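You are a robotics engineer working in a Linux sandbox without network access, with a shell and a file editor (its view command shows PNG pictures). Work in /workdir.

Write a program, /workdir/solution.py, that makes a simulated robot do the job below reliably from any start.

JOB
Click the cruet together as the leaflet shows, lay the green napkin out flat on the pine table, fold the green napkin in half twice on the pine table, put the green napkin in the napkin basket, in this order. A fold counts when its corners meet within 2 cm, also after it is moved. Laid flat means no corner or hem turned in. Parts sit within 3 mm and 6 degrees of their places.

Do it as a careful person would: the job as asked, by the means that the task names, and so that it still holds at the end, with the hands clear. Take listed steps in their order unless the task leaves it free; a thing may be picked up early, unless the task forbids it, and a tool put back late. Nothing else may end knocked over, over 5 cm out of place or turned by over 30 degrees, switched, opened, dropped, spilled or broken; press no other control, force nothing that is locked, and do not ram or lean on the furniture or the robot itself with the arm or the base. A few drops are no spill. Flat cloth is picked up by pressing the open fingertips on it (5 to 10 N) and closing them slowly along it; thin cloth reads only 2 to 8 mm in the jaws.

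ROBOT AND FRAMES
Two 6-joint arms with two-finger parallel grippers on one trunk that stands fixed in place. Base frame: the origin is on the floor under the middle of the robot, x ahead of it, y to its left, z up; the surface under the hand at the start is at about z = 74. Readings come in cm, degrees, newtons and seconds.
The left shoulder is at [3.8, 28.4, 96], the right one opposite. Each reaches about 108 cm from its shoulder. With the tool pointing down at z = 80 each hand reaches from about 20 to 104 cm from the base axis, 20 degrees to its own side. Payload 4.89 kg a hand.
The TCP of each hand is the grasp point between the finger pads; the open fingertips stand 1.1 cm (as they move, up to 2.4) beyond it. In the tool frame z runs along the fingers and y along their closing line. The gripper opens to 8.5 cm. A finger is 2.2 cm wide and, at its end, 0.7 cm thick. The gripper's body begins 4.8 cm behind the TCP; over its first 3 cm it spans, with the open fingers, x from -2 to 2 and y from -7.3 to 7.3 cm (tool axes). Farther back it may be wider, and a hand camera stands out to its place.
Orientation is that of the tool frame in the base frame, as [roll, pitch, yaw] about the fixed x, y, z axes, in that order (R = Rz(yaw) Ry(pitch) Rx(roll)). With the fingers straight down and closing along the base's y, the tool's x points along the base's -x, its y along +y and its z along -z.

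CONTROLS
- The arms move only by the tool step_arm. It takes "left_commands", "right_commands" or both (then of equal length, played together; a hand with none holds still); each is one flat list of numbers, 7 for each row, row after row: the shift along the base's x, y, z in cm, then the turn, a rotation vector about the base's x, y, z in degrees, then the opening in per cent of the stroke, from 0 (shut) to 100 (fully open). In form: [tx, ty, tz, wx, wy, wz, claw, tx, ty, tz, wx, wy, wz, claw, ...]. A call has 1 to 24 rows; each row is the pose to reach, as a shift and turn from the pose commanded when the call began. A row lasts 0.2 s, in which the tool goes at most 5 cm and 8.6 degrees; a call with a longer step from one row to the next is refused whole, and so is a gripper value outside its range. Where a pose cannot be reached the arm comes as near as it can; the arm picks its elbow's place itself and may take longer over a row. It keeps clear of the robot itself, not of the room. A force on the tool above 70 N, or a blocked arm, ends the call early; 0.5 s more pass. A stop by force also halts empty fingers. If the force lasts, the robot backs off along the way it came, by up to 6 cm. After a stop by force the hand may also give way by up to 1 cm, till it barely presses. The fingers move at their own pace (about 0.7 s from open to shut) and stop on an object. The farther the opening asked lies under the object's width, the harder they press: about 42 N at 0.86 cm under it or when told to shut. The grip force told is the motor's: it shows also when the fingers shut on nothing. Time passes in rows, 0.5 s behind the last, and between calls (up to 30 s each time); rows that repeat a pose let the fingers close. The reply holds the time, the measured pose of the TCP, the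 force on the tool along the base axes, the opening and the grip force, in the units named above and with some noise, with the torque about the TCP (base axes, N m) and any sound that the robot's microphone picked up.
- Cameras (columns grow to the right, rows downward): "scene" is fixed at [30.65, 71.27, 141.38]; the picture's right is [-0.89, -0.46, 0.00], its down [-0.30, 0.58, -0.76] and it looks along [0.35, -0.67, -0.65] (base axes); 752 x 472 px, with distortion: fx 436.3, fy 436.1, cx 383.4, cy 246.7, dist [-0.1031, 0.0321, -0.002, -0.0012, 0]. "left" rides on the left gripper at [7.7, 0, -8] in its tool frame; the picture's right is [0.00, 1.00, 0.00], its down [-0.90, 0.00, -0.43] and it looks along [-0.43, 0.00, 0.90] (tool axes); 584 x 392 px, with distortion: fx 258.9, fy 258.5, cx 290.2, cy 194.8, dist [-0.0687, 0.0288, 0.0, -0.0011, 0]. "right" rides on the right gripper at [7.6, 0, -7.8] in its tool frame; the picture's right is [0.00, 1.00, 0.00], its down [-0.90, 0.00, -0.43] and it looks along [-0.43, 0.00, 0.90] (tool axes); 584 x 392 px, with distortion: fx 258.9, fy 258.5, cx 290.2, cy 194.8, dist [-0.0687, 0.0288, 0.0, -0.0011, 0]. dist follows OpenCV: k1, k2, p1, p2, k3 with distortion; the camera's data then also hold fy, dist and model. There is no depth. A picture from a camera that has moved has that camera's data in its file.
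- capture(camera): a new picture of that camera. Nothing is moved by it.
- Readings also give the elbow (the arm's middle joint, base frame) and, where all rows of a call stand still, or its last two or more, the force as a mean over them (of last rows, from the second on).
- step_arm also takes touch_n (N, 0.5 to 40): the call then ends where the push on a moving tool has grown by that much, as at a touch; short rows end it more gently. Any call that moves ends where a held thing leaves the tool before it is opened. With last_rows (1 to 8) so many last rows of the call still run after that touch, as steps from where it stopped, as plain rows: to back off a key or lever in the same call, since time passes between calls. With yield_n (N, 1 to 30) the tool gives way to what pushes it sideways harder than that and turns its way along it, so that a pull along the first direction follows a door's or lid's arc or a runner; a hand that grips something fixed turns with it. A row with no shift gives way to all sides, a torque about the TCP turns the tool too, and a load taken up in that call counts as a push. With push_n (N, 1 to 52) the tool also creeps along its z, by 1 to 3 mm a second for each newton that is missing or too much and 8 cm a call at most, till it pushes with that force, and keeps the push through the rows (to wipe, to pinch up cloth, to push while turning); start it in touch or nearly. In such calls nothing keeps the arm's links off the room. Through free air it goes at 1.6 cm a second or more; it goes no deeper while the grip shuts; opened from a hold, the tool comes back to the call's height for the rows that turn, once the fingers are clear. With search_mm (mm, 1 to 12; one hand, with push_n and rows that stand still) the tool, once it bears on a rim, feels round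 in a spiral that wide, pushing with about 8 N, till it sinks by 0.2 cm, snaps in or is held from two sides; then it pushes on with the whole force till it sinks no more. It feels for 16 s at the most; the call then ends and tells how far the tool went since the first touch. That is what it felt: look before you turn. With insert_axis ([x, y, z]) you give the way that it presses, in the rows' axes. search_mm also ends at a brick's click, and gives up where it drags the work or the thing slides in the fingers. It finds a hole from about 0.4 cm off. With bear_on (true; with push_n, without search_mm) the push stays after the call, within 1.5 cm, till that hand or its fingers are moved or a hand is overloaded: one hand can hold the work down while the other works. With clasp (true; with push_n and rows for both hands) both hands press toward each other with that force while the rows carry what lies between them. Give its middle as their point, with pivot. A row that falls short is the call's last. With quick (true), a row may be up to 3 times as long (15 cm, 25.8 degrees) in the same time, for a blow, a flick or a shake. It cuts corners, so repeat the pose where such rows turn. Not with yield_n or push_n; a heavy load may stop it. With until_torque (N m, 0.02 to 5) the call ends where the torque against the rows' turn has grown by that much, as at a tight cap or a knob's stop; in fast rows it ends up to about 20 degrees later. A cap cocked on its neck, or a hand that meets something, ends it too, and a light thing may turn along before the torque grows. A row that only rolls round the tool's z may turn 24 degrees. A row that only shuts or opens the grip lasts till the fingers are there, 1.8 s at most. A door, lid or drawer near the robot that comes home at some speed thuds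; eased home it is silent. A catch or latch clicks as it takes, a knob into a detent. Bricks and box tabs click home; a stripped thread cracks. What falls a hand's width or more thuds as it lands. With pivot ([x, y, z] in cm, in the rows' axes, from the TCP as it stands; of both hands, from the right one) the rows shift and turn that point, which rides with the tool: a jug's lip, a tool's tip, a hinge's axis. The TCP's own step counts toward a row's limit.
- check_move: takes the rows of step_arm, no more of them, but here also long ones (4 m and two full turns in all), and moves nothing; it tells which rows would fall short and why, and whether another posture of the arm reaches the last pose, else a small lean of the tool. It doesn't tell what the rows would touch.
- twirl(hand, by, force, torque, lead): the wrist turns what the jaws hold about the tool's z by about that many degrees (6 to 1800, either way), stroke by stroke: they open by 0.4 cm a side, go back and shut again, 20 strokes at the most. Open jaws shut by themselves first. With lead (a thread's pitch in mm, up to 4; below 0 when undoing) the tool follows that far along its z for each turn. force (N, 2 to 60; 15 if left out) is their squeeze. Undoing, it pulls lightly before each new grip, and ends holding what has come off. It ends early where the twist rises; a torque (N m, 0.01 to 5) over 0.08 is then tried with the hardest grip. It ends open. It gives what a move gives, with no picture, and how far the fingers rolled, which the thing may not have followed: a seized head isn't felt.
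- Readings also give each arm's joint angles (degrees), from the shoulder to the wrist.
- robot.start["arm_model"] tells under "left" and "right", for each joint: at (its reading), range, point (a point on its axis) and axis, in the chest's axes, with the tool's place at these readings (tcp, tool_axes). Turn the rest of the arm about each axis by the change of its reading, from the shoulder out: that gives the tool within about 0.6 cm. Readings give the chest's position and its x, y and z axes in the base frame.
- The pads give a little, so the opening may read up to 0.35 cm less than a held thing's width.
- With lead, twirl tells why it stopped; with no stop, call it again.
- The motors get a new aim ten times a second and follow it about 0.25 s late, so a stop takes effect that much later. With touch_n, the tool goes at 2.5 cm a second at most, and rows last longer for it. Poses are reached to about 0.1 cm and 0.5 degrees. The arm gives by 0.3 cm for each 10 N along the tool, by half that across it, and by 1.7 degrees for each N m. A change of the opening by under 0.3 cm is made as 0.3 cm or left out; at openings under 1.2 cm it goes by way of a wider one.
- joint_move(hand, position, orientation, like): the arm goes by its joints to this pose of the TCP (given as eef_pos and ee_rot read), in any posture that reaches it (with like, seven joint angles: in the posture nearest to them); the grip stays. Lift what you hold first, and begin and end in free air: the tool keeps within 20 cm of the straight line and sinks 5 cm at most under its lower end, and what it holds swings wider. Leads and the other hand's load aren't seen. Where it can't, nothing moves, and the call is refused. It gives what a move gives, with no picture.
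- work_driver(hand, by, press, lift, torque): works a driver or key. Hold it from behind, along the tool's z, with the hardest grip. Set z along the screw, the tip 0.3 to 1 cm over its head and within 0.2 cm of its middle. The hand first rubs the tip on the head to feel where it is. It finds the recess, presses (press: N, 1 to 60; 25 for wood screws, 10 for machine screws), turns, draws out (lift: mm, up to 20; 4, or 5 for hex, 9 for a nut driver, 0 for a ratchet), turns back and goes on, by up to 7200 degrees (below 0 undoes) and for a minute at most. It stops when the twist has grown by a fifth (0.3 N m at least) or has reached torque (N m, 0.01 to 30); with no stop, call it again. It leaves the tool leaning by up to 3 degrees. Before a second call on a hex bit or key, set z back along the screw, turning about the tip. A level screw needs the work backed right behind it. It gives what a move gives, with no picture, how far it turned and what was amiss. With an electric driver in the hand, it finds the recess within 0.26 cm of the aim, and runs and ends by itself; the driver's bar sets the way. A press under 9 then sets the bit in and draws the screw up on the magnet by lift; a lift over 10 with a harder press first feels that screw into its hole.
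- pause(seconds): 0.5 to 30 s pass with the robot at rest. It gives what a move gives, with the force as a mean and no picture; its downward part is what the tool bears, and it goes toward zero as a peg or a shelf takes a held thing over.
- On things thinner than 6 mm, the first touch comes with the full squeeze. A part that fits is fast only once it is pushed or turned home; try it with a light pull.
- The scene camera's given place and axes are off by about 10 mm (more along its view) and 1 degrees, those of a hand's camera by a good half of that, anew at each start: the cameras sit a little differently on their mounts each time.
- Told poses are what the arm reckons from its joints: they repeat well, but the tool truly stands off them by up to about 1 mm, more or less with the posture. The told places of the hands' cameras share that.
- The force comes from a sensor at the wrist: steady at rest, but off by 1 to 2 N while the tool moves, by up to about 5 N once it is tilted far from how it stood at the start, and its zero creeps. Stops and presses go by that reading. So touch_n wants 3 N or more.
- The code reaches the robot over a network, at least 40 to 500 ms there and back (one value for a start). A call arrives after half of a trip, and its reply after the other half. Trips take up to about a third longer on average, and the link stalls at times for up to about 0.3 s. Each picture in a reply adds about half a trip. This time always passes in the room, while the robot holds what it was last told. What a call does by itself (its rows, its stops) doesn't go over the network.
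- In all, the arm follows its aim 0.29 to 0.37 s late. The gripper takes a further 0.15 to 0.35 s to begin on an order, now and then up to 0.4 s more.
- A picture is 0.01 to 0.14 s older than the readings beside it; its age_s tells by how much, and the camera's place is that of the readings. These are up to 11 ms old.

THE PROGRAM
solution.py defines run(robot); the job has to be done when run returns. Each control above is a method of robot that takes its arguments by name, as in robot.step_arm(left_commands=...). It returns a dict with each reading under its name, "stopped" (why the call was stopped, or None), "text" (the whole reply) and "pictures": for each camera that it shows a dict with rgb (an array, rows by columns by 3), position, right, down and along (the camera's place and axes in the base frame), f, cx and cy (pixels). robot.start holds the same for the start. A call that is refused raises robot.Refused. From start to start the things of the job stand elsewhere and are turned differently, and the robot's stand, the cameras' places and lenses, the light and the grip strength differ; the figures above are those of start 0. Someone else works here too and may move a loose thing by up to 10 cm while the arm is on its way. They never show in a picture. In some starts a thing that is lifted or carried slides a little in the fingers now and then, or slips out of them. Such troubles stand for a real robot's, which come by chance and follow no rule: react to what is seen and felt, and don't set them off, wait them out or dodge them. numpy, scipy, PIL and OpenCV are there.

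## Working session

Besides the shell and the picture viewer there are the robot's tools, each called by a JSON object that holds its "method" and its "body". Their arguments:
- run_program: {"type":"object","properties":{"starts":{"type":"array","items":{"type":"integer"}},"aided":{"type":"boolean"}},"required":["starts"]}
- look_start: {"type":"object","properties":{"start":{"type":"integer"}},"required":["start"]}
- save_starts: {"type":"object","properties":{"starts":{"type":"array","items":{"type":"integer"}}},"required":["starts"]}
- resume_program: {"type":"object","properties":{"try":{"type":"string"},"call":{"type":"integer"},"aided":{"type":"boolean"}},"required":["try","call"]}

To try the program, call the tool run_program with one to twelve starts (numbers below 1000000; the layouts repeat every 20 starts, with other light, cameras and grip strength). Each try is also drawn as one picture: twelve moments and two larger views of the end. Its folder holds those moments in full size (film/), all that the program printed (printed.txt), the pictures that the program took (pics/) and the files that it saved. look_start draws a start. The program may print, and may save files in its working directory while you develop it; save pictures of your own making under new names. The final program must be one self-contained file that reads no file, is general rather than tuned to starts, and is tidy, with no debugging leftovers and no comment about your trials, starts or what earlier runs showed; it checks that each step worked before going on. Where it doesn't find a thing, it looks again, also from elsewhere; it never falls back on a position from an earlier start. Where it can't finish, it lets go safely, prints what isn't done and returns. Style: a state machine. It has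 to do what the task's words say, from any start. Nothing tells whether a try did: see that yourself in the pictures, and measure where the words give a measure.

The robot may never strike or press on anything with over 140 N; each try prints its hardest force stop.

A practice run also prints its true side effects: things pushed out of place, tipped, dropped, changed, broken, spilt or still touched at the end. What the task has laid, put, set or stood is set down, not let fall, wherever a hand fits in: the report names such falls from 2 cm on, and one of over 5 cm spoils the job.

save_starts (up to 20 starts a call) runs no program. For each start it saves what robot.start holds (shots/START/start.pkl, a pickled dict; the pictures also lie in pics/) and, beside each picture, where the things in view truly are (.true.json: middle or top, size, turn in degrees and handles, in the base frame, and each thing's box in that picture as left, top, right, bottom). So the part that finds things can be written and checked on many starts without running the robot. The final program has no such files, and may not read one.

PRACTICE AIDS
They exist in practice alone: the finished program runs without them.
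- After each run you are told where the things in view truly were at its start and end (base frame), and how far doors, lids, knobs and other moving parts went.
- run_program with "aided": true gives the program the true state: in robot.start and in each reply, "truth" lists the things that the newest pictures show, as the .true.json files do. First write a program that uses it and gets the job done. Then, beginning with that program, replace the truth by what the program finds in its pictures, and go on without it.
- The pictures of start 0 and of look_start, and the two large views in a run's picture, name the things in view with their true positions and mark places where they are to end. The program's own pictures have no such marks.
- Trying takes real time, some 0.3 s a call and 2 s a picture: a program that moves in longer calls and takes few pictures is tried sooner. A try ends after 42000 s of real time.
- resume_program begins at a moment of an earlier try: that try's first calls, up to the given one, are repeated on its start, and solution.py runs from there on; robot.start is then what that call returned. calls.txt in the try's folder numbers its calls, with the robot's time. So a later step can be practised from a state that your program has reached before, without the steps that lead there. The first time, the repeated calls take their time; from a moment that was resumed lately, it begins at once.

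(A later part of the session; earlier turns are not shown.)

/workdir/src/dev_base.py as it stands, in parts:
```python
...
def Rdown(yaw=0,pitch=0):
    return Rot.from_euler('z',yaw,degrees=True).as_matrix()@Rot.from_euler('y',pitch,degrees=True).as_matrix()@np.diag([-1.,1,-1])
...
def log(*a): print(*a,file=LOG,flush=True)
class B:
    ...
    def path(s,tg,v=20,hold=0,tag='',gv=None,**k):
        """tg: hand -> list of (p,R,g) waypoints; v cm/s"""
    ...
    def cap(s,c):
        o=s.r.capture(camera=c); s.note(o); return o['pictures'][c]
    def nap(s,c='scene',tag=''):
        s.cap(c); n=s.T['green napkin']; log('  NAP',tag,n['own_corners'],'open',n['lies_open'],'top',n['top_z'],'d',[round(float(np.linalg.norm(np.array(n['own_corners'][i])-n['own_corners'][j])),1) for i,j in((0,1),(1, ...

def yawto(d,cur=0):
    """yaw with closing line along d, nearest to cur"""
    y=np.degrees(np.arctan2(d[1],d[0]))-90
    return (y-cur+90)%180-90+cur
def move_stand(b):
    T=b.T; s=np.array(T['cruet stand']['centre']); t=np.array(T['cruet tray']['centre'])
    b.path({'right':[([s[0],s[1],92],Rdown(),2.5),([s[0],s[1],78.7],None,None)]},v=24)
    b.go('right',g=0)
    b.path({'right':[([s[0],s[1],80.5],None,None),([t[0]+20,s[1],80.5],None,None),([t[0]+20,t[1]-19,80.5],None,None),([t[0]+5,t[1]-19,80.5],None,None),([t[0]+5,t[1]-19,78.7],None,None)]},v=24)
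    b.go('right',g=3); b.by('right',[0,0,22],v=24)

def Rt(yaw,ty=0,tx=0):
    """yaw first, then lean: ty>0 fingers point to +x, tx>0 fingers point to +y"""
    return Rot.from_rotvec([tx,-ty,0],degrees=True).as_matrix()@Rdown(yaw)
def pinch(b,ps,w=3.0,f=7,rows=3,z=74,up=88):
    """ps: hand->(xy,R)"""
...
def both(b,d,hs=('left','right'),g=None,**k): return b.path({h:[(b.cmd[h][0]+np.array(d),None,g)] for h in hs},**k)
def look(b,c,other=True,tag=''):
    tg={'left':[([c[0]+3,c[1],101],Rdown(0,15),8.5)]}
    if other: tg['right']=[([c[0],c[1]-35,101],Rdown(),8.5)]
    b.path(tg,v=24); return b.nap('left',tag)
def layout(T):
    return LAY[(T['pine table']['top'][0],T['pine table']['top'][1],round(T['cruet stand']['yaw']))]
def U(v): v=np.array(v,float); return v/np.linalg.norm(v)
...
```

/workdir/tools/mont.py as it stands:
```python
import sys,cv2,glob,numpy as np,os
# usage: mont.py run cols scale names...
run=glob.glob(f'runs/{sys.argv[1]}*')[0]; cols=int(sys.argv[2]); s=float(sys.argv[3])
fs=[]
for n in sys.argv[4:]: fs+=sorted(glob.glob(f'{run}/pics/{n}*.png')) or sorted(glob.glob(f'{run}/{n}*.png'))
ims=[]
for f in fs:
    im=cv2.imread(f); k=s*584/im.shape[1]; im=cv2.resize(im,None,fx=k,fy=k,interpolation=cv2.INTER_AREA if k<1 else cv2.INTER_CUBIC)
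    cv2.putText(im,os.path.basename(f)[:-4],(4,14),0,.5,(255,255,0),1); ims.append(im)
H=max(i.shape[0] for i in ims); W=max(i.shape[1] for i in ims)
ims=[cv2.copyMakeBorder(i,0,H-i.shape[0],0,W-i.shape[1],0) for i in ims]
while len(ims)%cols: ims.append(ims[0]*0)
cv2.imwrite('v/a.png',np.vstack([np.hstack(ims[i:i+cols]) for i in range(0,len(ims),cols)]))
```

{"method": "run_program", "body": {"starts": [17,3,14,5,6,12,15,13], "aided": true}}

```text
start 17: the program ran to its end; ended at 97 s after 45 calls; force stops 2, the hardest at 91 N; side effects: none; picture: runs/005_start17/film.png
truly, at the start (base frame, cm): cruet stand middle [52.8, -18.6, 75.5], turned -87.0 degrees; cruet salt pot middle [56.9, -37.6, 76.9], turned -94.0 degrees; cruet pepper pot middle [57.4, -30.8, 76.9], turned -94.0 degrees; pick holder middle [64.4, -38.1, 77.1], turned -94.0 degrees; cruet handle middle [64.9, -31.4, 80.4], turned -94.0 degrees; white cruet top middle [49.9, -30.3, 75.1], turned -94.0 degrees; black cruet top middle [49.4, -37.0, 75.1], turned -94.0 degrees; green napkin middle [57.0, 8.2, 75.6], its own corners [[67.2, 11.2, 75.0], [63.3, 0.2, 74.1], [61.8, 0.4, 77.2], [42.0, 13.9, 74.1]], 38% lying open; pine table top [82.5, -20.5, 74.0], turned -90.0 degrees; linen basket top [56.7, 32.5, 74.5], turned -90.0 degrees; napkin basket middle [56.7, 32.5, 76.0], turned -90.0 degrees; cruet tray middle [57.2, -34.2, 75.7], turned -94.0 degrees
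truly, at the end (base frame, cm): cruet stand middle [58.4, -18.6, 75.5], turned -87.0 degrees; cruet salt pot middle [56.9, -37.6, 76.9], turned -94.0 degrees; cruet pepper pot middle [57.4, -30.8, 76.9], turned -94.0 degrees; pick holder middle [64.4, -38.1, 77.1], turned -94.0 degrees; cruet handle middle [64.9, -31.4, 80.4], turned -94.0 degrees; white cruet top middle [49.9, -30.3, 75.1], turned -94.0 degrees; black cruet top middle [49.4, -37.0, 75.1], turned -94.0 degrees; green napkin middle [61.4, 12.0, 75.3], its own corners [[66.2, 17.7, 74.1], [72.2, 7.1, 74.1], [64.1, 18.3, 80.2], [62.6, 4.5, 74.1]], 25% lying open; pine table top [82.5, -20.5, 74.0], turned -90.0 degrees; linen basket top [60.3, 32.2, 74.5], turned -113.0 degrees; cruet tray middle [57.2, -34.2, 75.7], turned -94.0 degrees; napkin basket middle [60.3, 32.2, 76.0], turned -113.0 degrees

start 3: the program ran to its end; ended at 99 s after 44 calls; force stops 0; side effects: none; picture: runs/005_start3/film.png
truly, at the start (base frame, cm): cruet stand middle [53.6, -14.8, 75.5], turned 118.0 degrees; cruet salt pot middle [53.5, -38.4, 76.9], turned -83.0 degrees; cruet pepper pot middle [52.7, -31.6, 76.9], turned -83.0 degrees; pick holder middle [60.9, -37.4, 77.1], turned -83.0 degrees; cruet handle middle [60.1, -30.7, 80.4], turned -83.0 degrees; white cruet top middle [45.2, -32.5, 75.1], turned -83.0 degrees; black cruet top middle [46.0, -39.3, 75.1], turned -83.0 degrees; green napkin middle [52.0, 8.2, 75.6], its own corners [[62.2, 11.2, 75.0], [58.3, 0.2, 74.1], [56.8, 0.4, 77.2], [37.0, 13.9, 74.1]], 38% lying open; pine table top [77.5, -20.5, 74.0], turned -90.0 degrees; linen basket top [51.7, 32.5, 74.5], turned -90.0 degrees; cruet tray middle [53.1, -35.0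, 75.7], turned -83.0 degrees; napkin basket middle [51.7, 32.5, 76.0], turned -90.0 degrees
truly, at the end (base frame, cm): cruet stand middle [58.1, -54.1, 75.5], turned 118.0 degrees; cruet salt pot middle [53.5, -38.4, 76.9], turned -83.0 degrees; cruet pepper pot middle [52.7, -31.6, 76.9], turned -83.0 degrees; pick holder middle [60.9, -37.4, 77.1], turned -83.0 degrees; cruet handle middle [60.1, -30.7, 80.4], turned -83.0 degrees; white cruet top middle [45.2, -32.5, 75.1], turned -83.0 degrees; black cruet top middle [46.0, -39.3, 75.1], turned -83.0 degrees; green napkin middle [58.1, 16.0, 75.7], its own corners [[59.9, 19.9, 74.1], [69.8, 15.6, 74.1], [61.0, 21.5, 76.8], [65.5, 14.0, 74.1]], 21% lying open; pine table top [77.5, -20.5, 74.0], turned -90.0 degrees; linen basket top [51.7, 32.5, 74.5], turned -90.0 degrees; cruet tray middle [53.1, -35.0, 75.7], turned -83.0 degrees; napkin basket middle [51.7, 32.5, 76.0], turned -90.0 degrees

start 14: the program ran to its end; ended at 87 s after 45 calls; force stops 0; side effects: none; picture: runs/005_start14/film.png
truly, at the start (base frame, cm): cruet stand middle [53.1, -11.8, 75.5], turned -20.0 degrees; cruet salt pot middle [50.9, -38.3, 76.9], turned -93.0 degrees; cruet pepper pot middle [51.3, -31.5, 76.9], turned -93.0 degrees; pick holder middle [58.4, -38.7, 77.1], turned -93.0 degrees; cruet handle middle [58.8, -31.9, 80.4], turned -93.0 degrees; white cruet top middle [43.8, -31.1, 75.1], turned -93.0 degrees; black cruet top middle [43.5, -37.9, 75.1], turned -93.0 degrees; green napkin middle [52.0, 8.2, 75.6], its own corners [[62.2, 11.2, 75.0], [58.3, 0.2, 74.1], [56.8, 0.4, 77.2], [37.0, 13.9, 74.1]], 38% lying open; pine table top [77.5, -20.5, 74.0], turned -90.0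 degrees; linen basket top [50.9, 30.5, 74.5], turned -90.0 degrees; napkin basket middle [50.9, 30.5, 76.0], turned -90.0 degrees; cruet tray middle [51.1, -34.9, 75.7], turned -93.0 degrees
truly, at the end (base frame, cm): cruet stand middle [56.0, -53.9, 75.5], turned -22.0 degrees; cruet salt pot middle [50.9, -38.3, 76.9], turned -93.0 degrees; cruet pepper pot middle [51.3, -31.5, 76.9], turned -93.0 degrees; pick holder middle [58.4, -38.7, 77.1], turned -93.0 degrees; cruet handle middle [58.8, -31.9, 80.4], turned -93.0 degrees; white cruet top middle [43.8, -31.1, 75.1], turned -93.0 degrees; black cruet top middle [43.5, -37.9, 75.1], turned -93.0 degrees; green napkin middle [60.9, -20.3, 75.3], its own corners [[62.2, -21.1, 74.1], [63.2, -23.7, 74.3], [66.6, -11.3, 74.3], [68.9, -21.9, 74.1]], 26% lying open; pine table top [77.5, -20.5, 74.0], turned -90.0 degrees; linen basket top [50.9, 30.5, 74.5], turned -90.0 degrees; cruet tray middle [51.1, -34.9, 75.7], turned -93.0 degrees; napkin basket middle [50.9, 30.5, 76.0], turned -90.0 degrees

start 5: the program ran to its end; ended at 92 s after 44 calls; force stops 0; side effects: none; picture: runs/005_start5/film.png
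truly, at the start (base frame, cm): cruet stand middle [51.5, -12.9, 75.5], turned 92.0 degrees; cruet salt pot middle [51.7, -37.5, 76.9], turned -83.0 degrees; cruet pepper pot middle [50.8, -30.8, 76.9], turned -83.0 degrees; pick holder middle [59.1, -36.5, 77.1], turned -83.0 degrees; cruet handle middle [58.3, -29.8, 80.4], turned -83.0 degrees; white cruet top middle [43.4, -31.7, 75.1], turned -83.0 degrees; black cruet top middle [44.3, -38.5, 75.1], turned -83.0 degrees; green napkin middle [52.0, 8.2, 75.6], its own corners [[62.2, 11.2, 75.0], [58.3, 0.2, 74.1], [56.8, 0.4, 77.2], [37.0, 13.9, 74.1]], 38% lying open; pine table top [77.5, -20.5, 74.0], turned -90.0 degrees; linen basket top [51.0, 31.4, 74.5], turned -88.0 degrees; cruet tray middle [51.3, -34.1, 75.7], turned -83.0 degrees; napkin basket middle [51.0, 31.4, 76.0], turned -88.0 degrees
truly, at the end (base frame, cm): cruet stand middle [56.2, -53.1, 75.5], turned 97.0 degrees; cruet salt pot middle [51.7, -37.5, 76.9], turned -83.0 degrees; cruet pepper pot middle [50.8, -30.8, 76.9], turned -83.0 degrees; pick holder middle [59.1, -36.5, 77.1], turned -83.0 degrees; cruet handle middle [58.3, -29.8, 80.4], turned -83.0 degrees; white cruet top middle [43.4, -31.7, 75.1], turned -83.0 degrees; black cruet top middle [44.3, -38.5, 75.1], turned -83.0 degrees; green napkin middle [56.7, -16.6, 75.7], its own corners [[50.4, -23.2, 74.1], [59.7, -19.9, 74.5], [49.7, -7.4, 74.1], [63.3, -16.4, 74.1]], 23% lying open; pine table top [77.5, -20.5, 74.0], turned -90.0 degrees; linen basket top [51.0, 31.4, 74.5], turned -88.0 degrees; cruet tray middle [51.3, -34.1, 75.7], turned -83.0 degrees; napkin basket middle [51.0, 31.4, 76.0], turned -88.0 degrees

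start 6: the program ran to its end; ended at 99 s after 43 calls; force stops 0; side effects: none; picture: runs/005_start6/film.png
truly, at the start (base frame, cm): cruet stand middle [62.5, -19.9, 75.5], turned -32.0 degrees; cruet salt pot middle [56.0, -42.8, 76.9], turned -94.0 degrees; cruet pepper pot middle [56.5, -36.0, 76.9], turned -94.0 degrees; pick holder middle [63.5, -43.3, 77.1], turned -94.0 degrees; cruet handle middle [64.0, -36.5, 80.4], turned -94.0 degrees; white cruet top middle [49.0, -35.5, 75.1], turned -94.0 degrees; black cruet top middle [48.6, -42.3, 75.1], turned -94.0 degrees; green napkin middle [57.0, 3.2, 75.6], its own corners [[67.2, 6.2, 75.0], [63.3, -4.8, 74.1], [61.8, -4.6, 77.2], [42.0, 8.9, 74.1]], 38% lying open; pine table top [82.5, -25.5, 74.0], turned -90.0 degrees; linen basket top [56.3, 27.3, 74.5], turned -90.0 degrees; cruet tray middle [56.3, -39.4, 75.7], turned -94.0 degrees; napkin basket middle [56.3, 27.3, 76.0], turned -90.0 degrees
truly, at the end (base frame, cm): cruet stand middle [61.2, -58.4, 75.5], turned -32.0 degrees; cruet salt pot middle [56.0, -42.8, 76.9], turned -94.0 degrees; cruet pepper pot middle [56.5, -36.0, 76.9], turned -94.0 degrees; pick holder middle [63.5, -43.3, 77.1], turned -94.0 degrees; cruet handle middle [64.0, -36.5, 80.4], turned -94.0 degrees; white cruet top middle [49.0, -35.5, 75.1], turned -94.0 degrees; black cruet top middle [48.6, -42.3, 75.1], turned -94.0 degrees; green napkin middle [65.9, 11.2, 75.4], its own corners [[69.5, 16.9, 74.1], [75.0, 0.7, 74.1], [71.3, 16.9, 75.0], [64.8, 4.1, 75.2]], 26% lying open; pine table top [82.5, -25.5, 74.0], turned -90.0 degrees; linen basket top [55.9, 27.9, 74.5], turned -90.0 degrees; cruet tray middle [56.3, -39.4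, 75.7], turned -94.0 degrees; napkin basket middle [55.9, 27.9, 76.0], turned -90.0 degrees

start 12: the program ran to its end; ended at 98 s after 43 calls; force stops 1, the hardest at 77 N; side effects: none; picture: runs/005_start12/film.png
truly, at the start (base frame, cm): cruet stand middle [58.6, -21.5, 75.5], turned 72.0 degrees; cruet salt pot middle [57.4, -42.2, 76.9], turned -84.0 degrees; cruet pepper pot middle [56.6, -35.4, 76.9], turned -84.0 degrees; pick holder middle [64.8, -41.3, 77.1], turned -84.0 degrees; cruet handle middle [64.1, -34.6, 80.4], turned -84.0 degrees; white cruet top middle [49.2, -36.2, 75.1], turned -84.0 degrees; black cruet top middle [49.9, -43.0, 75.1], turned -84.0 degrees; green napkin middle [57.0, 3.2, 75.6], its own corners [[67.2, 6.2, 75.0], [63.3, -4.8, 74.1], [61.8, -4.6, 77.2], [42.0, 8.9, 74.1]], 38% lying open; pine table top [82.5, -25.5, 74.0], turned -90.0 degrees; linen basket top [54.7, 26.6, 74.5], turned -93.0 degrees; cruet tray middle [57.0, -38.8, 75.7], turned -84.0 degrees; napkin basket middle [54.7, 26.6, 76.0], turned -93.0 degrees
truly, at the end (base frame, cm): cruet stand middle [62.0, -57.8, 75.5], turned 72.0 degrees; cruet salt pot middle [57.4, -42.2, 76.9], turned -84.0 degrees; cruet pepper pot middle [56.6, -35.4, 76.9], turned -84.0 degrees; pick holder middle [64.8, -41.3, 77.1], turned -84.0 degrees; cruet handle middle [64.1, -34.6, 80.4], turned -84.0 degrees; white cruet top middle [49.2, -36.2, 75.1], turned -84.0 degrees; black cruet top middle [49.9, -43.0, 75.1], turned -84.0 degrees; green napkin middle [62.9, 9.0, 75.7], its own corners [[67.6, 16.6, 75.4], [73.1, 3.5, 74.5], [64.8, 10.5, 75.1], [64.2, 7.6, 74.1]], 22% lying open; pine table top [82.5, -25.5, 74.0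], turned -90.0 degrees; linen basket top [54.7, 26.6, 74.5], turned -93.0 degrees; cruet tray middle [57.0, -38.8, 75.7], turned -84.0 degrees; napkin basket middle [54.7, 26.6, 76.0], turned -93.0 degrees

start 15: the program ran to its end; ended at 92 s after 42 calls; force stops 0; side effects: none; picture: runs/005_start15/film.png
truly, at the start (base frame, cm): cruet stand middle [56.0, -17.4, 75.5], turned -65.0 degrees; cruet salt pot middle [54.5, -44.1, 76.9], turned -85.0 degrees; cruet pepper pot middle [54.0, -37.4, 76.9], turned -85.0 degrees; pick holder middle [62.0, -43.5, 77.1], turned -85.0 degrees; cruet handle middle [61.4, -36.8, 80.4], turned -85.0 degrees; white cruet top middle [46.5, -38.0, 75.1], turned -85.0 degrees; black cruet top middle [47.0, -44.7, 75.1], turned -85.0 degrees; green napkin middle [52.0, 3.2, 75.6], its own corners [[62.2, 6.2, 75.0], [58.3, -4.8, 74.1], [56.8, -4.6, 77.2], [37.0, 8.9, 74.1]], 38% lying open; pine table top [77.5, -25.5, 74.0], turned -90.0 degrees; linen basket top [50.2, 27.1, 74.5], turned -88.0 degrees; cruet tray middle [54.2, -40.8, 75.7], turned -85.0 degrees; napkin basket middle [50.2, 27.1, 76.0], turned -88.0 degrees; cruet leaflet middle [98.4, -6.0, 87.3], turned -105.0 degrees
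truly, at the end (base frame, cm): cruet stand middle [59.1, -59.9, 75.5], turned -67.0 degrees; cruet salt pot middle [54.5, -44.1, 76.9], turned -85.0 degrees; cruet pepper pot middle [54.0, -37.4, 76.9], turned -85.0 degrees; pick holder middle [62.0, -43.5, 77.1], turned -85.0 degrees; cruet handle middle [61.4, -36.8, 80.4], turned -85.0 degrees; white cruet top middle [46.5, -38.0, 75.1], turned -85.0 degrees; black cruet top middle [47.0, -44.7, 75.1], turned -85.0 degrees; green napkin middle [59.2, 9.1, 75.9], its own corners [[63.2, 13.6, 74.3], [67.5, 10.3, 74.4], [66.7, 13.5, 74.1], [56.5, 7.6, 74.0]], 20% lying open; pine table top [77.5, -25.5, 74.0], turned -90.0 degrees; linen basket top [50.2, 27.1, 74.5], turned -88.0 degrees; cruet tray middle [54.2, -40.8, 75.7], turned -85.0 degrees; napkin basket middle [50.2, 27.1, 76.0], turned -88.0 degrees

start 13: the program ran to its end; ended at 98 s after 43 calls; force stops 0; side effects: none; picture: runs/005_start13/film.png
truly, at the start (base frame, cm): cruet stand middle [60.8, -18.3, 75.5], turned 90.0 degrees; cruet salt pot middle [55.4, -42.0, 76.9], turned -94.0 degrees; cruet pepper pot middle [55.9, -35.2, 76.9], turned -94.0 degrees; pick holder middle [62.9, -42.6, 77.1], turned -94.0 degrees; cruet handle middle [63.4, -35.8, 80.4], turned -94.0 degrees; white cruet top middle [48.4, -34.7, 75.1], turned -94.0 degrees; black cruet top middle [47.9, -41.5, 75.1], turned -94.0 degrees; green napkin middle [57.0, 3.2, 75.6], its own corners [[67.2, 6.2, 75.0], [63.3, -4.8, 74.1], [61.8, -4.6, 77.2], [42.0, 8.9, 74.1]], 38% lying open; pine table top [82.5, -25.5, 74.0], turned -90.0 degrees; linen basket top [56.1, 23.9, 74.5], turned -90.0 degrees; napkin basket middle [56.1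, 23.9, 76.0], turned -90.0 degrees; cruet tray middle [55.6, -38.6, 75.7], turned -94.0 degrees
truly, at the end (base frame, cm): cruet stand middle [60.6, -57.6, 75.5], turned 90.0 degrees; cruet salt pot middle [55.4, -42.0, 76.9], turned -94.0 degrees; cruet pepper pot middle [55.9, -35.2, 76.9], turned -94.0 degrees; pick holder middle [62.9, -42.6, 77.1], turned -94.0 degrees; cruet handle middle [63.4, -35.8, 80.4], turned -94.0 degrees; white cruet top middle [48.4, -34.7, 75.1], turned -94.0 degrees; black cruet top middle [47.9, -41.5, 75.1], turned -94.0 degrees; green napkin middle [65.5, -22.2, 75.4], its own corners [[73.5, -17.2, 74.3], [69.9, -18.4, 76.1], [61.9, -16.3, 74.1], [66.6, -20.6, 76.8]], 24% lying open; pine table top [82.5, -25.5, 74.0], turned -90.0 degrees; linen basket top [56.1, 23.9, 74.5], turned -90.0 degrees; cruet tray middle [55.6, -38.6, 75.7], turned -94.0 degrees; napkin basket middle [56.1, 23.9, 76.0], turned -90.0 degrees
```

```bash
cd /workdir; for r in runs/005*; do echo $r; grep -E "^[0-9]|FLAT|FOLD|half|SHORT| pinch " $r/log.txt | sed -E 's/ \[[0-9., -]*\] F/ F/g' | cut -c1-210; tail -2 $r/log.txt | grep -o "real=[0-9]*"; done
```

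```text
runs/005_start12
12 A un edgeB
#10 pinch t=23.8 real=130 l F[-1.9, 0.7, 8.0] w0.19 g5.7 r F[-0.4, -0.6, 6.2] w0.0 g5.7  
half 14.5
  NAP FLAT [[71.0, 14.9, 77.7], [77.9, -0.9, 74.1], [73.2, 15.2, 74.1], [48.2, 6.7, 75.3]] open 0.38 top 78.7 d [17.6, 16.8, 26.4, 24.3, 4.2, 30.7] {}
#26 pinch t=61.7 real=403 l F[11.8, 14.8, 7.7] w0.38 g7.3 r F[-13.8, -14.3, 8.1] w0.03 g0.6  
  NAP FOLD1 [[71.3, 16.3, 74.1], [80.0, 3.1, 74.1], [74.7, 14.3, 74.1], [48.5, 8.1, 74.1]] open 0.35 top 78.7 d [15.8, 12.4, 26.9, 24.2, 3.9, 31.9] {}
#36 pinch t=84.8 real=594 l F[0.8, -0.4, 9.7] w0.38 g9.9  ['stops so far: 1, the hardest at 77 N']
  NAP FOLD2 [[67.6, 16.6, 75.4], [73.1, 3.5, 74.5], [64.8, 10.5, 75.1], [64.2, 7.6, 74.1]] open 0.22 top 79.6 d [14.2, 10.9, 3.1, 9.7, 6.7, 9.8] {}
real=711
runs/005_start13
13 B un edgeAt
#10 pinch t=26.7 real=164 l F[0.9, -1.5, 7.0] w0.94 g32.0 r F[0.5, -0.5, 6.2] w0.24 g10.0  
half 12.184999999999999
  NAP FLAT [[71.1, -21.3, 74.3], [69.8, -18.3, 75.1], [46.4, -16.3, 74.5], [74.0, -22.4, 76.1]] open 0.29 top 77.0 d [3.4, 23.5, 28.3, 3.6, 25.2, 6.0] {}
SHORT left 14.30447360766794
SHORT right 16.327120422565145
#26 pinch t=61.4 real=390 l F[56.7, 21.4, 0.9] w0.0 g25.8 r F[-56.3, -20.9, -0.9] w0.0 g25.7  
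  NAP FOLD1 [[71.1, -21.3, 74.3], [69.8, -18.3, 75.1], [46.4, -16.3, 74.5], [74.0, -22.4, 76.1]] open 0.29 top 77.0 d [3.4, 23.5, 28.3, 3.6, 25.2, 6.0] {}
SHORT left 3.422586741048357
#36 pinch t=83.3 real=511 l F[0.9, -0.8, 8.8] w0.17 g33.2  ['stops so far: 1']
SHORT left 5.873321180570218
  NAP FOLD2 [[73.5, -17.2, 74.3], [69.9, -18.4, 76.1], [61.9, -16.3, 74.1], [66.6, -20.6, 76.8]] open 0.24 top 79.3 d [4.2, 8.5, 6.9, 8.1, 11.6, 4.0] {}
real=620
runs/005_start14
14 B un mid
#10 pinch t=23.1 real=151 l F[-0.1, -0.2, 2.8] w0.92 g33.3 r F[-0.5, -0.6, 6.9] w0.2 g17.7  
half 14.5
  NAP FLAT [[71.6, -19.2, 74.1], [64.4, -15.2, 74.1], [42.8, -11.7, 75.2], [69.4, -16.5, 74.2]] open 0.41 top 78.3 d [8.2, 21.9, 27.0, 3.5, 29.8, 5.2] {}
SHORT left 13.452117012790291
SHORT right 12.784440243722248
#26 pinch t=52.9 real=320 l F[-0.9, 0.0, 0.6] w0.0 g27.8 r F[0.7, -0.2, -0.4] w0.0 g28.9  
  NAP FOLD1 [[71.6, -19.2, 74.1], [64.4, -15.2, 74.1], [42.8, -11.7, 75.2], [69.4, -16.5, 74.2]] open 0.41 top 78.3 d [8.2, 21.9, 27.0, 3.5, 29.8, 5.2] {}
#38 pinch t=75.5 real=430 l F[-0.5, -1.4, 8.3] w0.17 g35.9  
  NAP FOLD2 [[62.2, -21.1, 74.1], [63.2, -23.7, 74.3], [66.6, -11.3, 74.3], [68.9, -21.9, 74.1]] open 0.26 top 79.6 d [2.8, 12.9, 10.8, 6.7, 10.7, 6.0] {}
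real=538
runs/005_start15
15 A air edgeAt
#10 pinch t=24.9 real=151 l F[0.7, 0.7, 5.6] w0.12 g27.2 r F[-1.6, 1.0, 6.9] w0.0 g1.2  
half 14.5
  NAP FLAT [[65.4, 19.1, 74.6], [70.6, -1.2, 74.1], [71.2, 13.8, 74.1], [45.7, 9.7, 74.1]] open 0.37 top 78.6 d [21.0, 15.0, 25.8, 21.8, 7.9, 27.2] {}
SHORT left 11.957344005619206
SHORT right 12.48938043390522
#25 pinch t=56.8 real=309 l F[-0.1, 0.2, 0.5] w0.0 g27.2 r F[0.5, 0.0, 0.3] w0.0 g29.2  
SHORT left 21.571727824832593
SHORT right 21.057963586573514
  NAP FOLD1 [[65.4, 19.1, 74.6], [70.6, -1.2, 74.1], [71.2, 13.8, 74.1], [45.7, 9.7, 74.1]] open 0.37 top 78.6 d [21.0, 15.0, 25.8, 21.8, 7.9, 27.2] {}
#35 pinch t=78.8 real=446 l F[-1.4, -0.7, 9.2] w0.47 g6.0  
  NAP FOLD2 [[63.2, 13.6, 74.3], [67.5, 10.3, 74.4], [66.7, 13.5, 74.1], [56.5, 7.6, 74.0]] open 0.2 top 79.8 d [5.4, 3.3, 11.8, 9.0, 3.5, 11.3] {}
real=555
runs/005_start17
17 A un mid
#10 pinch t=22.4 real=128 l F[-4.9, 2.6, 22.2] w0.15 g34.9 r F[0.2, 1.5, 6.5] w0.0 g6.9  
half 14.5
  NAP FLAT [[69.8, 23.8, 74.1], [80.6, 6.7, 74.1], [73.5, 18.7, 74.1], [48.1, 18.6, 74.5]] open 0.38 top 78.3 d [20.2, 13.9, 25.4, 22.3, 6.3, 34.6] {}
#26 pinch t=55.9 real=306 l F[-0.5, 0.1, 0.4] w1.0 g0.0 r F[-0.5, 1.0, 0.6] w1.05 g0.1 stopped in row 2 (left hand): the held thing left the tool; the comman ['stops so far: 1, the hardest at 74 N']
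  NAP FOLD1 [[69.9, 20.8, 74.1], [76.8, -0.2, 74.1], [72.3, 15.2, 74.1], [47.3, 13.7, 75.0]] open 0.39 top 77.6 d [22.1, 16.0, 25.1, 23.7, 6.1, 32.6] {}
#38 pinch t=84.4 real=568 l F[0.1, 0.8, 10.4] w0.53 g5.9  ['stops so far: 2, the hardest at 91 N']
  NAP FOLD2 [[66.2, 17.7, 74.1], [72.2, 7.1, 74.1], [64.1, 18.3, 80.2], [62.6, 4.5, 74.1]] open 0.25 top 80.7 d [12.2, 15.1, 15.2, 13.7, 6.5, 9.9] {}
real=665
runs/005_start3
3 A air mid
#10 pinch t=25.3 real=132 l F[-0.6, 0.1, 1.9] w0.12 g12.0 r F[-1.3, 0.3, 7.3] w0.0 g11.2  
half 14.5
  NAP FLAT [[57.9, 18.9, 74.1], [77.0, 8.7, 74.1], [69.4, 21.4, 74.1], [46.2, 15.2, 74.1]] open 0.38 top 78.5 d [21.7, 14.8, 24.0, 12.3, 11.8, 31.5] {}
#25 pinch t=61.4 real=389 l F[-0.2, -1.6, 7.3] w0.12 g1.8 r F[-1.3, 0.1, 7.2] w0.0 g13.8  
  NAP FOLD1 [[57.8, 19.0, 74.1], [77.3, 9.4, 74.1], [69.6, 22.0, 74.5], [46.7, 15.8, 74.1]] open 0.37 top 78.2 d [21.7, 14.8, 23.7, 11.6, 12.2, 31.3] {}
#37 pinch t=85.7 real=511 l F[-0.1, -1.1, 8.7] w0.23 g30.4  
  NAP FOLD2 [[59.9, 19.9, 74.1], [69.8, 15.6, 74.1], [61.0, 21.5, 76.8], [65.5, 14.0, 74.1]] open 0.21 top 80.5 d [10.8, 10.9, 9.2, 8.1, 3.3, 4.6] {}
real=640
runs/005_start5
5 B air mid
#10 pinch t=25.0 real=140 l F[0.6, -0.1, 7.4] w0.91 g28.0 r F[-0.5, 0.6, 6.4] w0.19 g11.7  
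half 14.5
  NAP FLAT [[73.6, -22.7, 74.1], [64.0, -15.0, 74.1], [45.2, -10.6, 74.1], [63.7, -9.4, 74.3]] open 0.42 top 78.2 d [12.3, 19.3, 18.5, 16.6, 30.9, 5.6] {}
SHORT left 13.521080583517149
SHORT right 13.062819231193354
#25 pinch t=54.0 real=312 l F[0.1, -0.2, 0.1] w0.0 g23.0 r F[-0.3, -0.3, -0.4] w0.0 g21.4  
  NAP FOLD1 [[73.6, -22.7, 74.1], [64.0, -15.0, 74.1], [45.2, -10.6, 74.1], [63.7, -9.4, 74.3]] open 0.42 top 78.2 d [12.3, 19.3, 18.5, 16.6, 30.9, 5.6] {}
#37 pinch t=79.5 real=449 l F[-0.2, 0.1, 8.1] w0.08 g28.6  
  NAP FOLD2 [[50.4, -23.2, 74.1], [59.7, -19.9, 74.5], [49.7, -7.4, 74.1], [63.3, -16.4, 74.1]] open 0.23 top 79.9 d [9.9, 16.0, 16.3, 14.6, 15.8, 5.0] {}
real=544
runs/005_start6
6 A un edgeA
#10 pinch t=24.8 real=143 l F[0.1, 0.5, 4.7] w0.2 g6.8 r F[-0.3, -0.3, 6.8] w0.0 g4.5  
half 14.5
  NAP FLAT [[72.2, 22.9, 74.1], [79.6, -1.3, 74.1], [77.7, 14.6, 74.7], [55.9, 12.1, 74.1]] open 0.45 top 77.5 d [25.3, 16.0, 22.0, 19.6, 10.0, 27.2] {}
SHORT left 11.404382274054276
SHORT right 12.330321769001246
#26 pinch t=60.9 real=285 l F[-0.5, 0.3, -0.1] w0.0 g26.6 r F[-0.7, -0.2, 0.6] w0.0 g27.5  
SHORT left 18.376697385553086
SHORT right 20.882499037447996
  NAP FOLD1 [[72.2, 22.9, 74.1], [79.6, -1.3, 74.1], [77.7, 14.6, 74.7], [55.9, 12.1, 74.1]] open 0.45 top 77.5 d [25.3, 16.0, 22.0, 19.6, 10.0, 27.2] {}
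#36 pinch t=85.3 real=450 l F[0.7, -0.5, 8.3] w0.28 g13.4  
  NAP FOLD2 [[69.5, 16.9, 74.1], [75.0, 0.7, 74.1], [71.3, 16.9, 75.0], [64.8, 4.1, 75.2]] open 0.26 top 78.7 d [17.1, 16.6, 14.4, 13.7, 2.0, 10.8] {}
real=589
```

```bash
cd /workdir; sed -n 7,16p runs/005_start14/log.txt | cut -c1-250; sed -n 7,16p runs/005_start3/log.txt | cut -c1-250; ls runs/005_start14/film runs/005_start14/pics | grep png | tr '\n' ' '; python3 tools/mont.py 005_start14 2 1.2 film/02 film/03 014 017
```

```text
  NAP  [[62.2, 11.2, 75.0], [58.3, 0.2, 74.1], [56.8, 0.4, 77.2], [37.0, 13.9, 74.1]] open 0.38 top 79.2 d [11.7, 3.4, 24.2, 25.4, 12.3, 25.3] {}
#8  t=14.6 real=54 l [39.59, 12.09, 76.89] F[-0.7, -0.3, 0.5] w2.97 g0.1 r [54.98, 2.34, 76.93] F[0.1, 0.4, 0.5] w3.05 g0.2  
#9 push t=15.8 real=66 l [39.61, 12.1, 76.48] F[-2.7, 1.5, 13.0] w3.0 g1.1 r [55.02, 2.34, 76.47] F[-1.3, -0.9, 7.6] w3.08 g0.3  
#10 pinch t=23.1 real=151 l [39.54, 12.12, 76.56] F[-0.1, -0.2, 2.8] w0.92 g33.3 r [55.07, 2.32, 76.53] F[-0.5, -0.6, 6.9] w0.2 g17.7  
#11 lift t=24.3 real=164 l [39.62, 12.1, 85.94] F[-0.2, 0.0, -0.5] w0.0 g0.1 r [55.0, 2.24, 85.77] F[0.3, -0.5, -0.5] w0.2 g17.2 stopped in row 3 (left hand): the held thing left the tool; the comman 
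#12  t=27.3 real=186 l [51.46, 10.53, 108.01] F[-0.7, -0.5, 0.1] w0.0 g0.0 r [51.52, -11.55, 108.02] F[0.6, -0.6, -1.2] w0.2 g17.4  
#13 stretch t=29.8 real=207 l [51.48, 14.03, 107.99] F[-0.8, -0.4, 0.5] w0.0 g0.1 r [51.47, -15.03, 107.99] F[-0.2, 0.6, -0.7] w0.2 g17.9  
half 14.5
  NAP  [[48.7, -19.3, 74.1], [53.1, -19.2, 84.8], [52.2, -12.0, 104.8], [54.9, -16.6, 83.3]] open 0.13 top 107.2 d [11.6, 21.3, 22.2, 11.4, 31.7, 3.5] {}
#15  t=32.4 real=228 l [78.44, 13.73, 107.02] F[-0.6, 0.7, 0.9] w0.0 g0.0 r [78.52, -14.74, 107.04] F[0.4, -0.6, -1.2] w0.2 g16.8  
  NAP  [[62.2, 11.2, 75.0], [58.3, 0.2, 74.1], [56.8, 0.4, 77.2], [37.0, 13.9, 74.1]] open 0.38 top 79.2 d [11.7, 3.4, 24.2, 25.4, 12.3, 25.3] {}
#8  t=16.3 real=46 l [39.21, 11.69, 76.83] F[-0.2, 0.1, 0.6] w3.04 g0.1 r [54.56, 1.78, 76.91] F[-0.4, 0.8, 0.5] w2.99 g0.0  
#9 push t=17.7 real=58 l [39.19, 11.68, 76.48] F[0.2, 1.5, 5.1] w3.04 g0.2 r [54.6, 1.78, 76.61] F[-1.4, -0.2, 9.7] w2.99 g1.1  
#10 pinch t=25.3 real=132 l [39.14, 11.72, 76.56] F[-0.6, 0.1, 1.9] w0.12 g12.0 r [54.59, 1.78, 76.64] F[-1.3, 0.3, 7.3] w0.0 g11.2  
#11 lift t=27.8 real=151 l [39.15, 11.73, 107.4] F[-0.2, 0.1, -0.3] w0.12 g12.0 r [54.55, 1.75, 107.47] F[-0.1, 0.3, -0.3] w0.0 g11.1  
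#12  t=31.0 real=171 l [51.58, 12.48, 107.86] F[-0.4, -0.1, 0.4] w0.12 g11.8 r [51.46, -9.5, 107.73] F[-0.3, 0.3, 0.3] w0.0 g11.6  
#13 stretch t=33.6 real=185 l [51.55, 15.99, 107.83] F[-0.1, -0.4, -0.1] w0.12 g12.1 r [51.52, -13.0, 107.71] F[-0.9, 0.5, 0.5] w0.0 g11.0  
half 14.5
  NAP  [[58.9, 23.9, 83.8], [51.6, 3.7, 74.1], [52.5, 22.2, 78.1], [51.6, 18.9, 103.2]] open 0.19 top 105.9 d [23.6, 18.9, 25.3, 21.3, 8.7, 32.8] {}
#15  t=36.6 real=202 l [78.56, 15.68, 106.81] F[0.3, 0.8, -0.5] w0.12 g12.2 r [78.5, -12.77, 106.72] F[-0.4, 0.4, -1.2] w0.0 g11.0  
00_0s.png 01_11s.png 02_23s.png 03_30s.png 04_32s.png 05_45s.png 06_51s.png 07_61s.png 08_67s.png 09_78s.png 10_78s.png 11_87s.png 000_left.png 000_right.png 000_scene.png 007_scene.png 016_scene.png 018_scene.png 020_scene.png 026_left.png 032_scene.png 040_left.png 048_scene.png 049_left.png 055_left.png 
```

View /workdir/v/a.png

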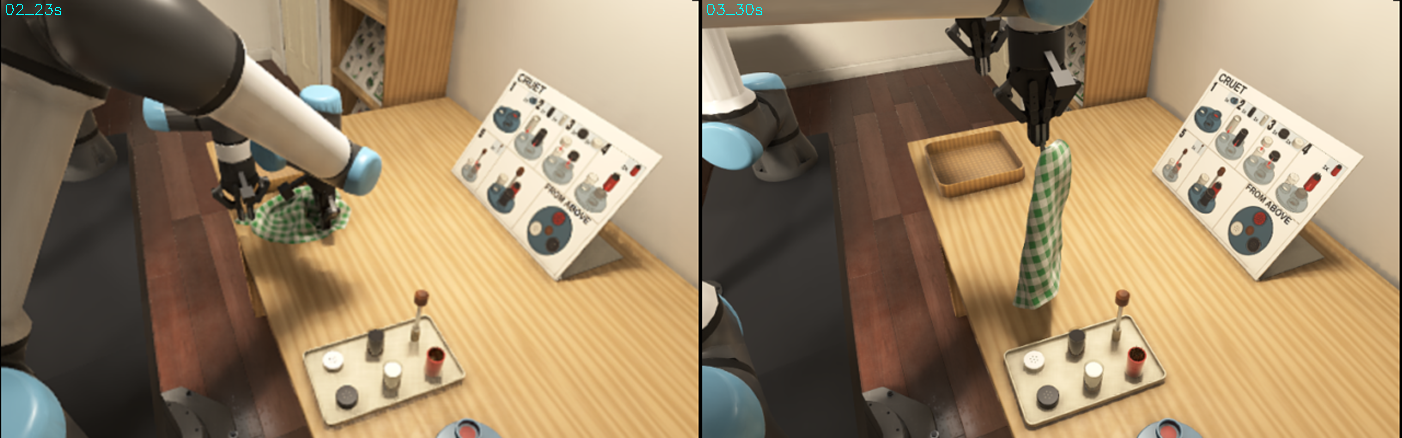

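```bash
cd /workdir; cat >> src/dev_base.py <<'EOF'
S={'left':1,'right':-1}
def held(b,h): return 0.07<b.o[h+'_gripper_width']<0.8
def stage1(b,rel='un'):
    T=b.T; xe=T['pine table']['top'][0]-40; bk=np.array(T['napkin basket']['centre']); yc=bk[1]-11-20
    c=b.nap()
    pinch(b,{'left':(c[3,:2]+[2.4,-2.4],0),'right':(c[2,:2]+[-1.8,1.9],0)},w=3.5,rows=2)
    both(b,[0,0,31],v=20,tag='lift')
    if not(held(b,'left') and held(b,'right')): log('FAILED stage1'); return None
    yaw={'left':0,'right':90}
    b.path({h:[([xe+14,yc+s*11,108],Rdown(yaw[h]),None)] for h,s in S.items()})
    b.path({h:[([xe+14,yc+s*14.5,108],None,None)] for h,s in S.items()},v=2,touch_n=3,tag='stretch')
    hw=(b.cmd['left'][0][1]-b.cmd['right'][0][1])/2; log('half',hw); b.nap()
    hw-=0.3
    b.path({h:[([xe+41,yc+s*hw,107],Rt(yaw[h],25),None)] for h,s in S.items()},hold=2); b.nap()
    b.path({h:[([xe+40,yc+s*hw,102],None,None),([xe+24,yc+s*hw,84],Rt(yaw[h],0),None),([xe+16,yc+s*hw,79.5],None,None),([xe+7,yc+s*hw,78],None,None),([xe+6,yc+s*hw,76.8],None,None)] for h,s in S.items()},v=15)
    b.nap()
    if rel=='un':
        both(b,[0,0,0],hold=1,push_n=3,tag='push')
        both(b,[0,0,0],g=4,push_n=3,tag='unpinch')
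    else: both(b,[0,0,0],g=3)
    both(b,[0,0,10])
    return look(b,[xe+20,yc],tag='FLAT')[:,:2]
EOF
cat > src/x4.py <<'EOF'
def run(robot):
    b=B(robot); T=b.T
    xe=T['pine table']['top'][0]-40; bk=np.array(T['napkin basket']['centre']); yc=bk[1]-11-20
    n=layout(T)
    w,f,rows,rel={0:(3,7,3,'un'),3:(4,7,3,'un'),14:(5,7,3,'un'),5:(4,4,3,'un'),6:(4,10,3,'air'),12:(4,7,1,'air'),15:(2.5,7,1,'air'),13:(6,7,1,'un')}[n]
    log(n,w,f,rows,rel)
    move_stand(b)
    c=stage1(b,rel)
    if c is None or T['green napkin']['lies_open']<0.8: return
    for k in range(3):
        u=U(c[0]+c[3]-c[1]-c[2]); v=np.array([u[1],-u[0]])
        if k==0: ps={'left':((c[0]+c[3])/2-2*u,yawto(v,80)),'right':((c[1]+c[2])/2+2*u,yawto(v,-80))}
        if k==1: ps={'left':(c[0]-(w/2+.7)*u-1.4*v,yawto(u)),'right':(c[1]+1.6*u-(w/2-.3)*v,yawto(v,-80))}
        if k==2: ps={'left':(c[3]+(w/2+1)*U(v-u),yawto(v-u,40)),'right':(c[2]+1.6*u+(w/2+.7)*v,yawto(v,-80))}
        pinch(b,ps,w=w,f=f,rows=rows)
        both(b,[0,0,3],v=10,tag='TEST'); b.nap('left'); b.cap('right')
        both(b,[0,0,-2.7],v=10)
        if rel=='un':
            both(b,[0,0,0],hold=1,push_n=3,tag='push')
            both(b,[0,0,0],g=w+.5,push_n=3,tag='unpinch')
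        else: both(b,[0,0,0],g=3)
        both(b,[0,0,10])
        c=look(b,[xe+20,yc],tag='AFTER')[:,:2]
EOF
cat src/dev_base.py src/x4.py > solution.py
```

```text
(no output)
```

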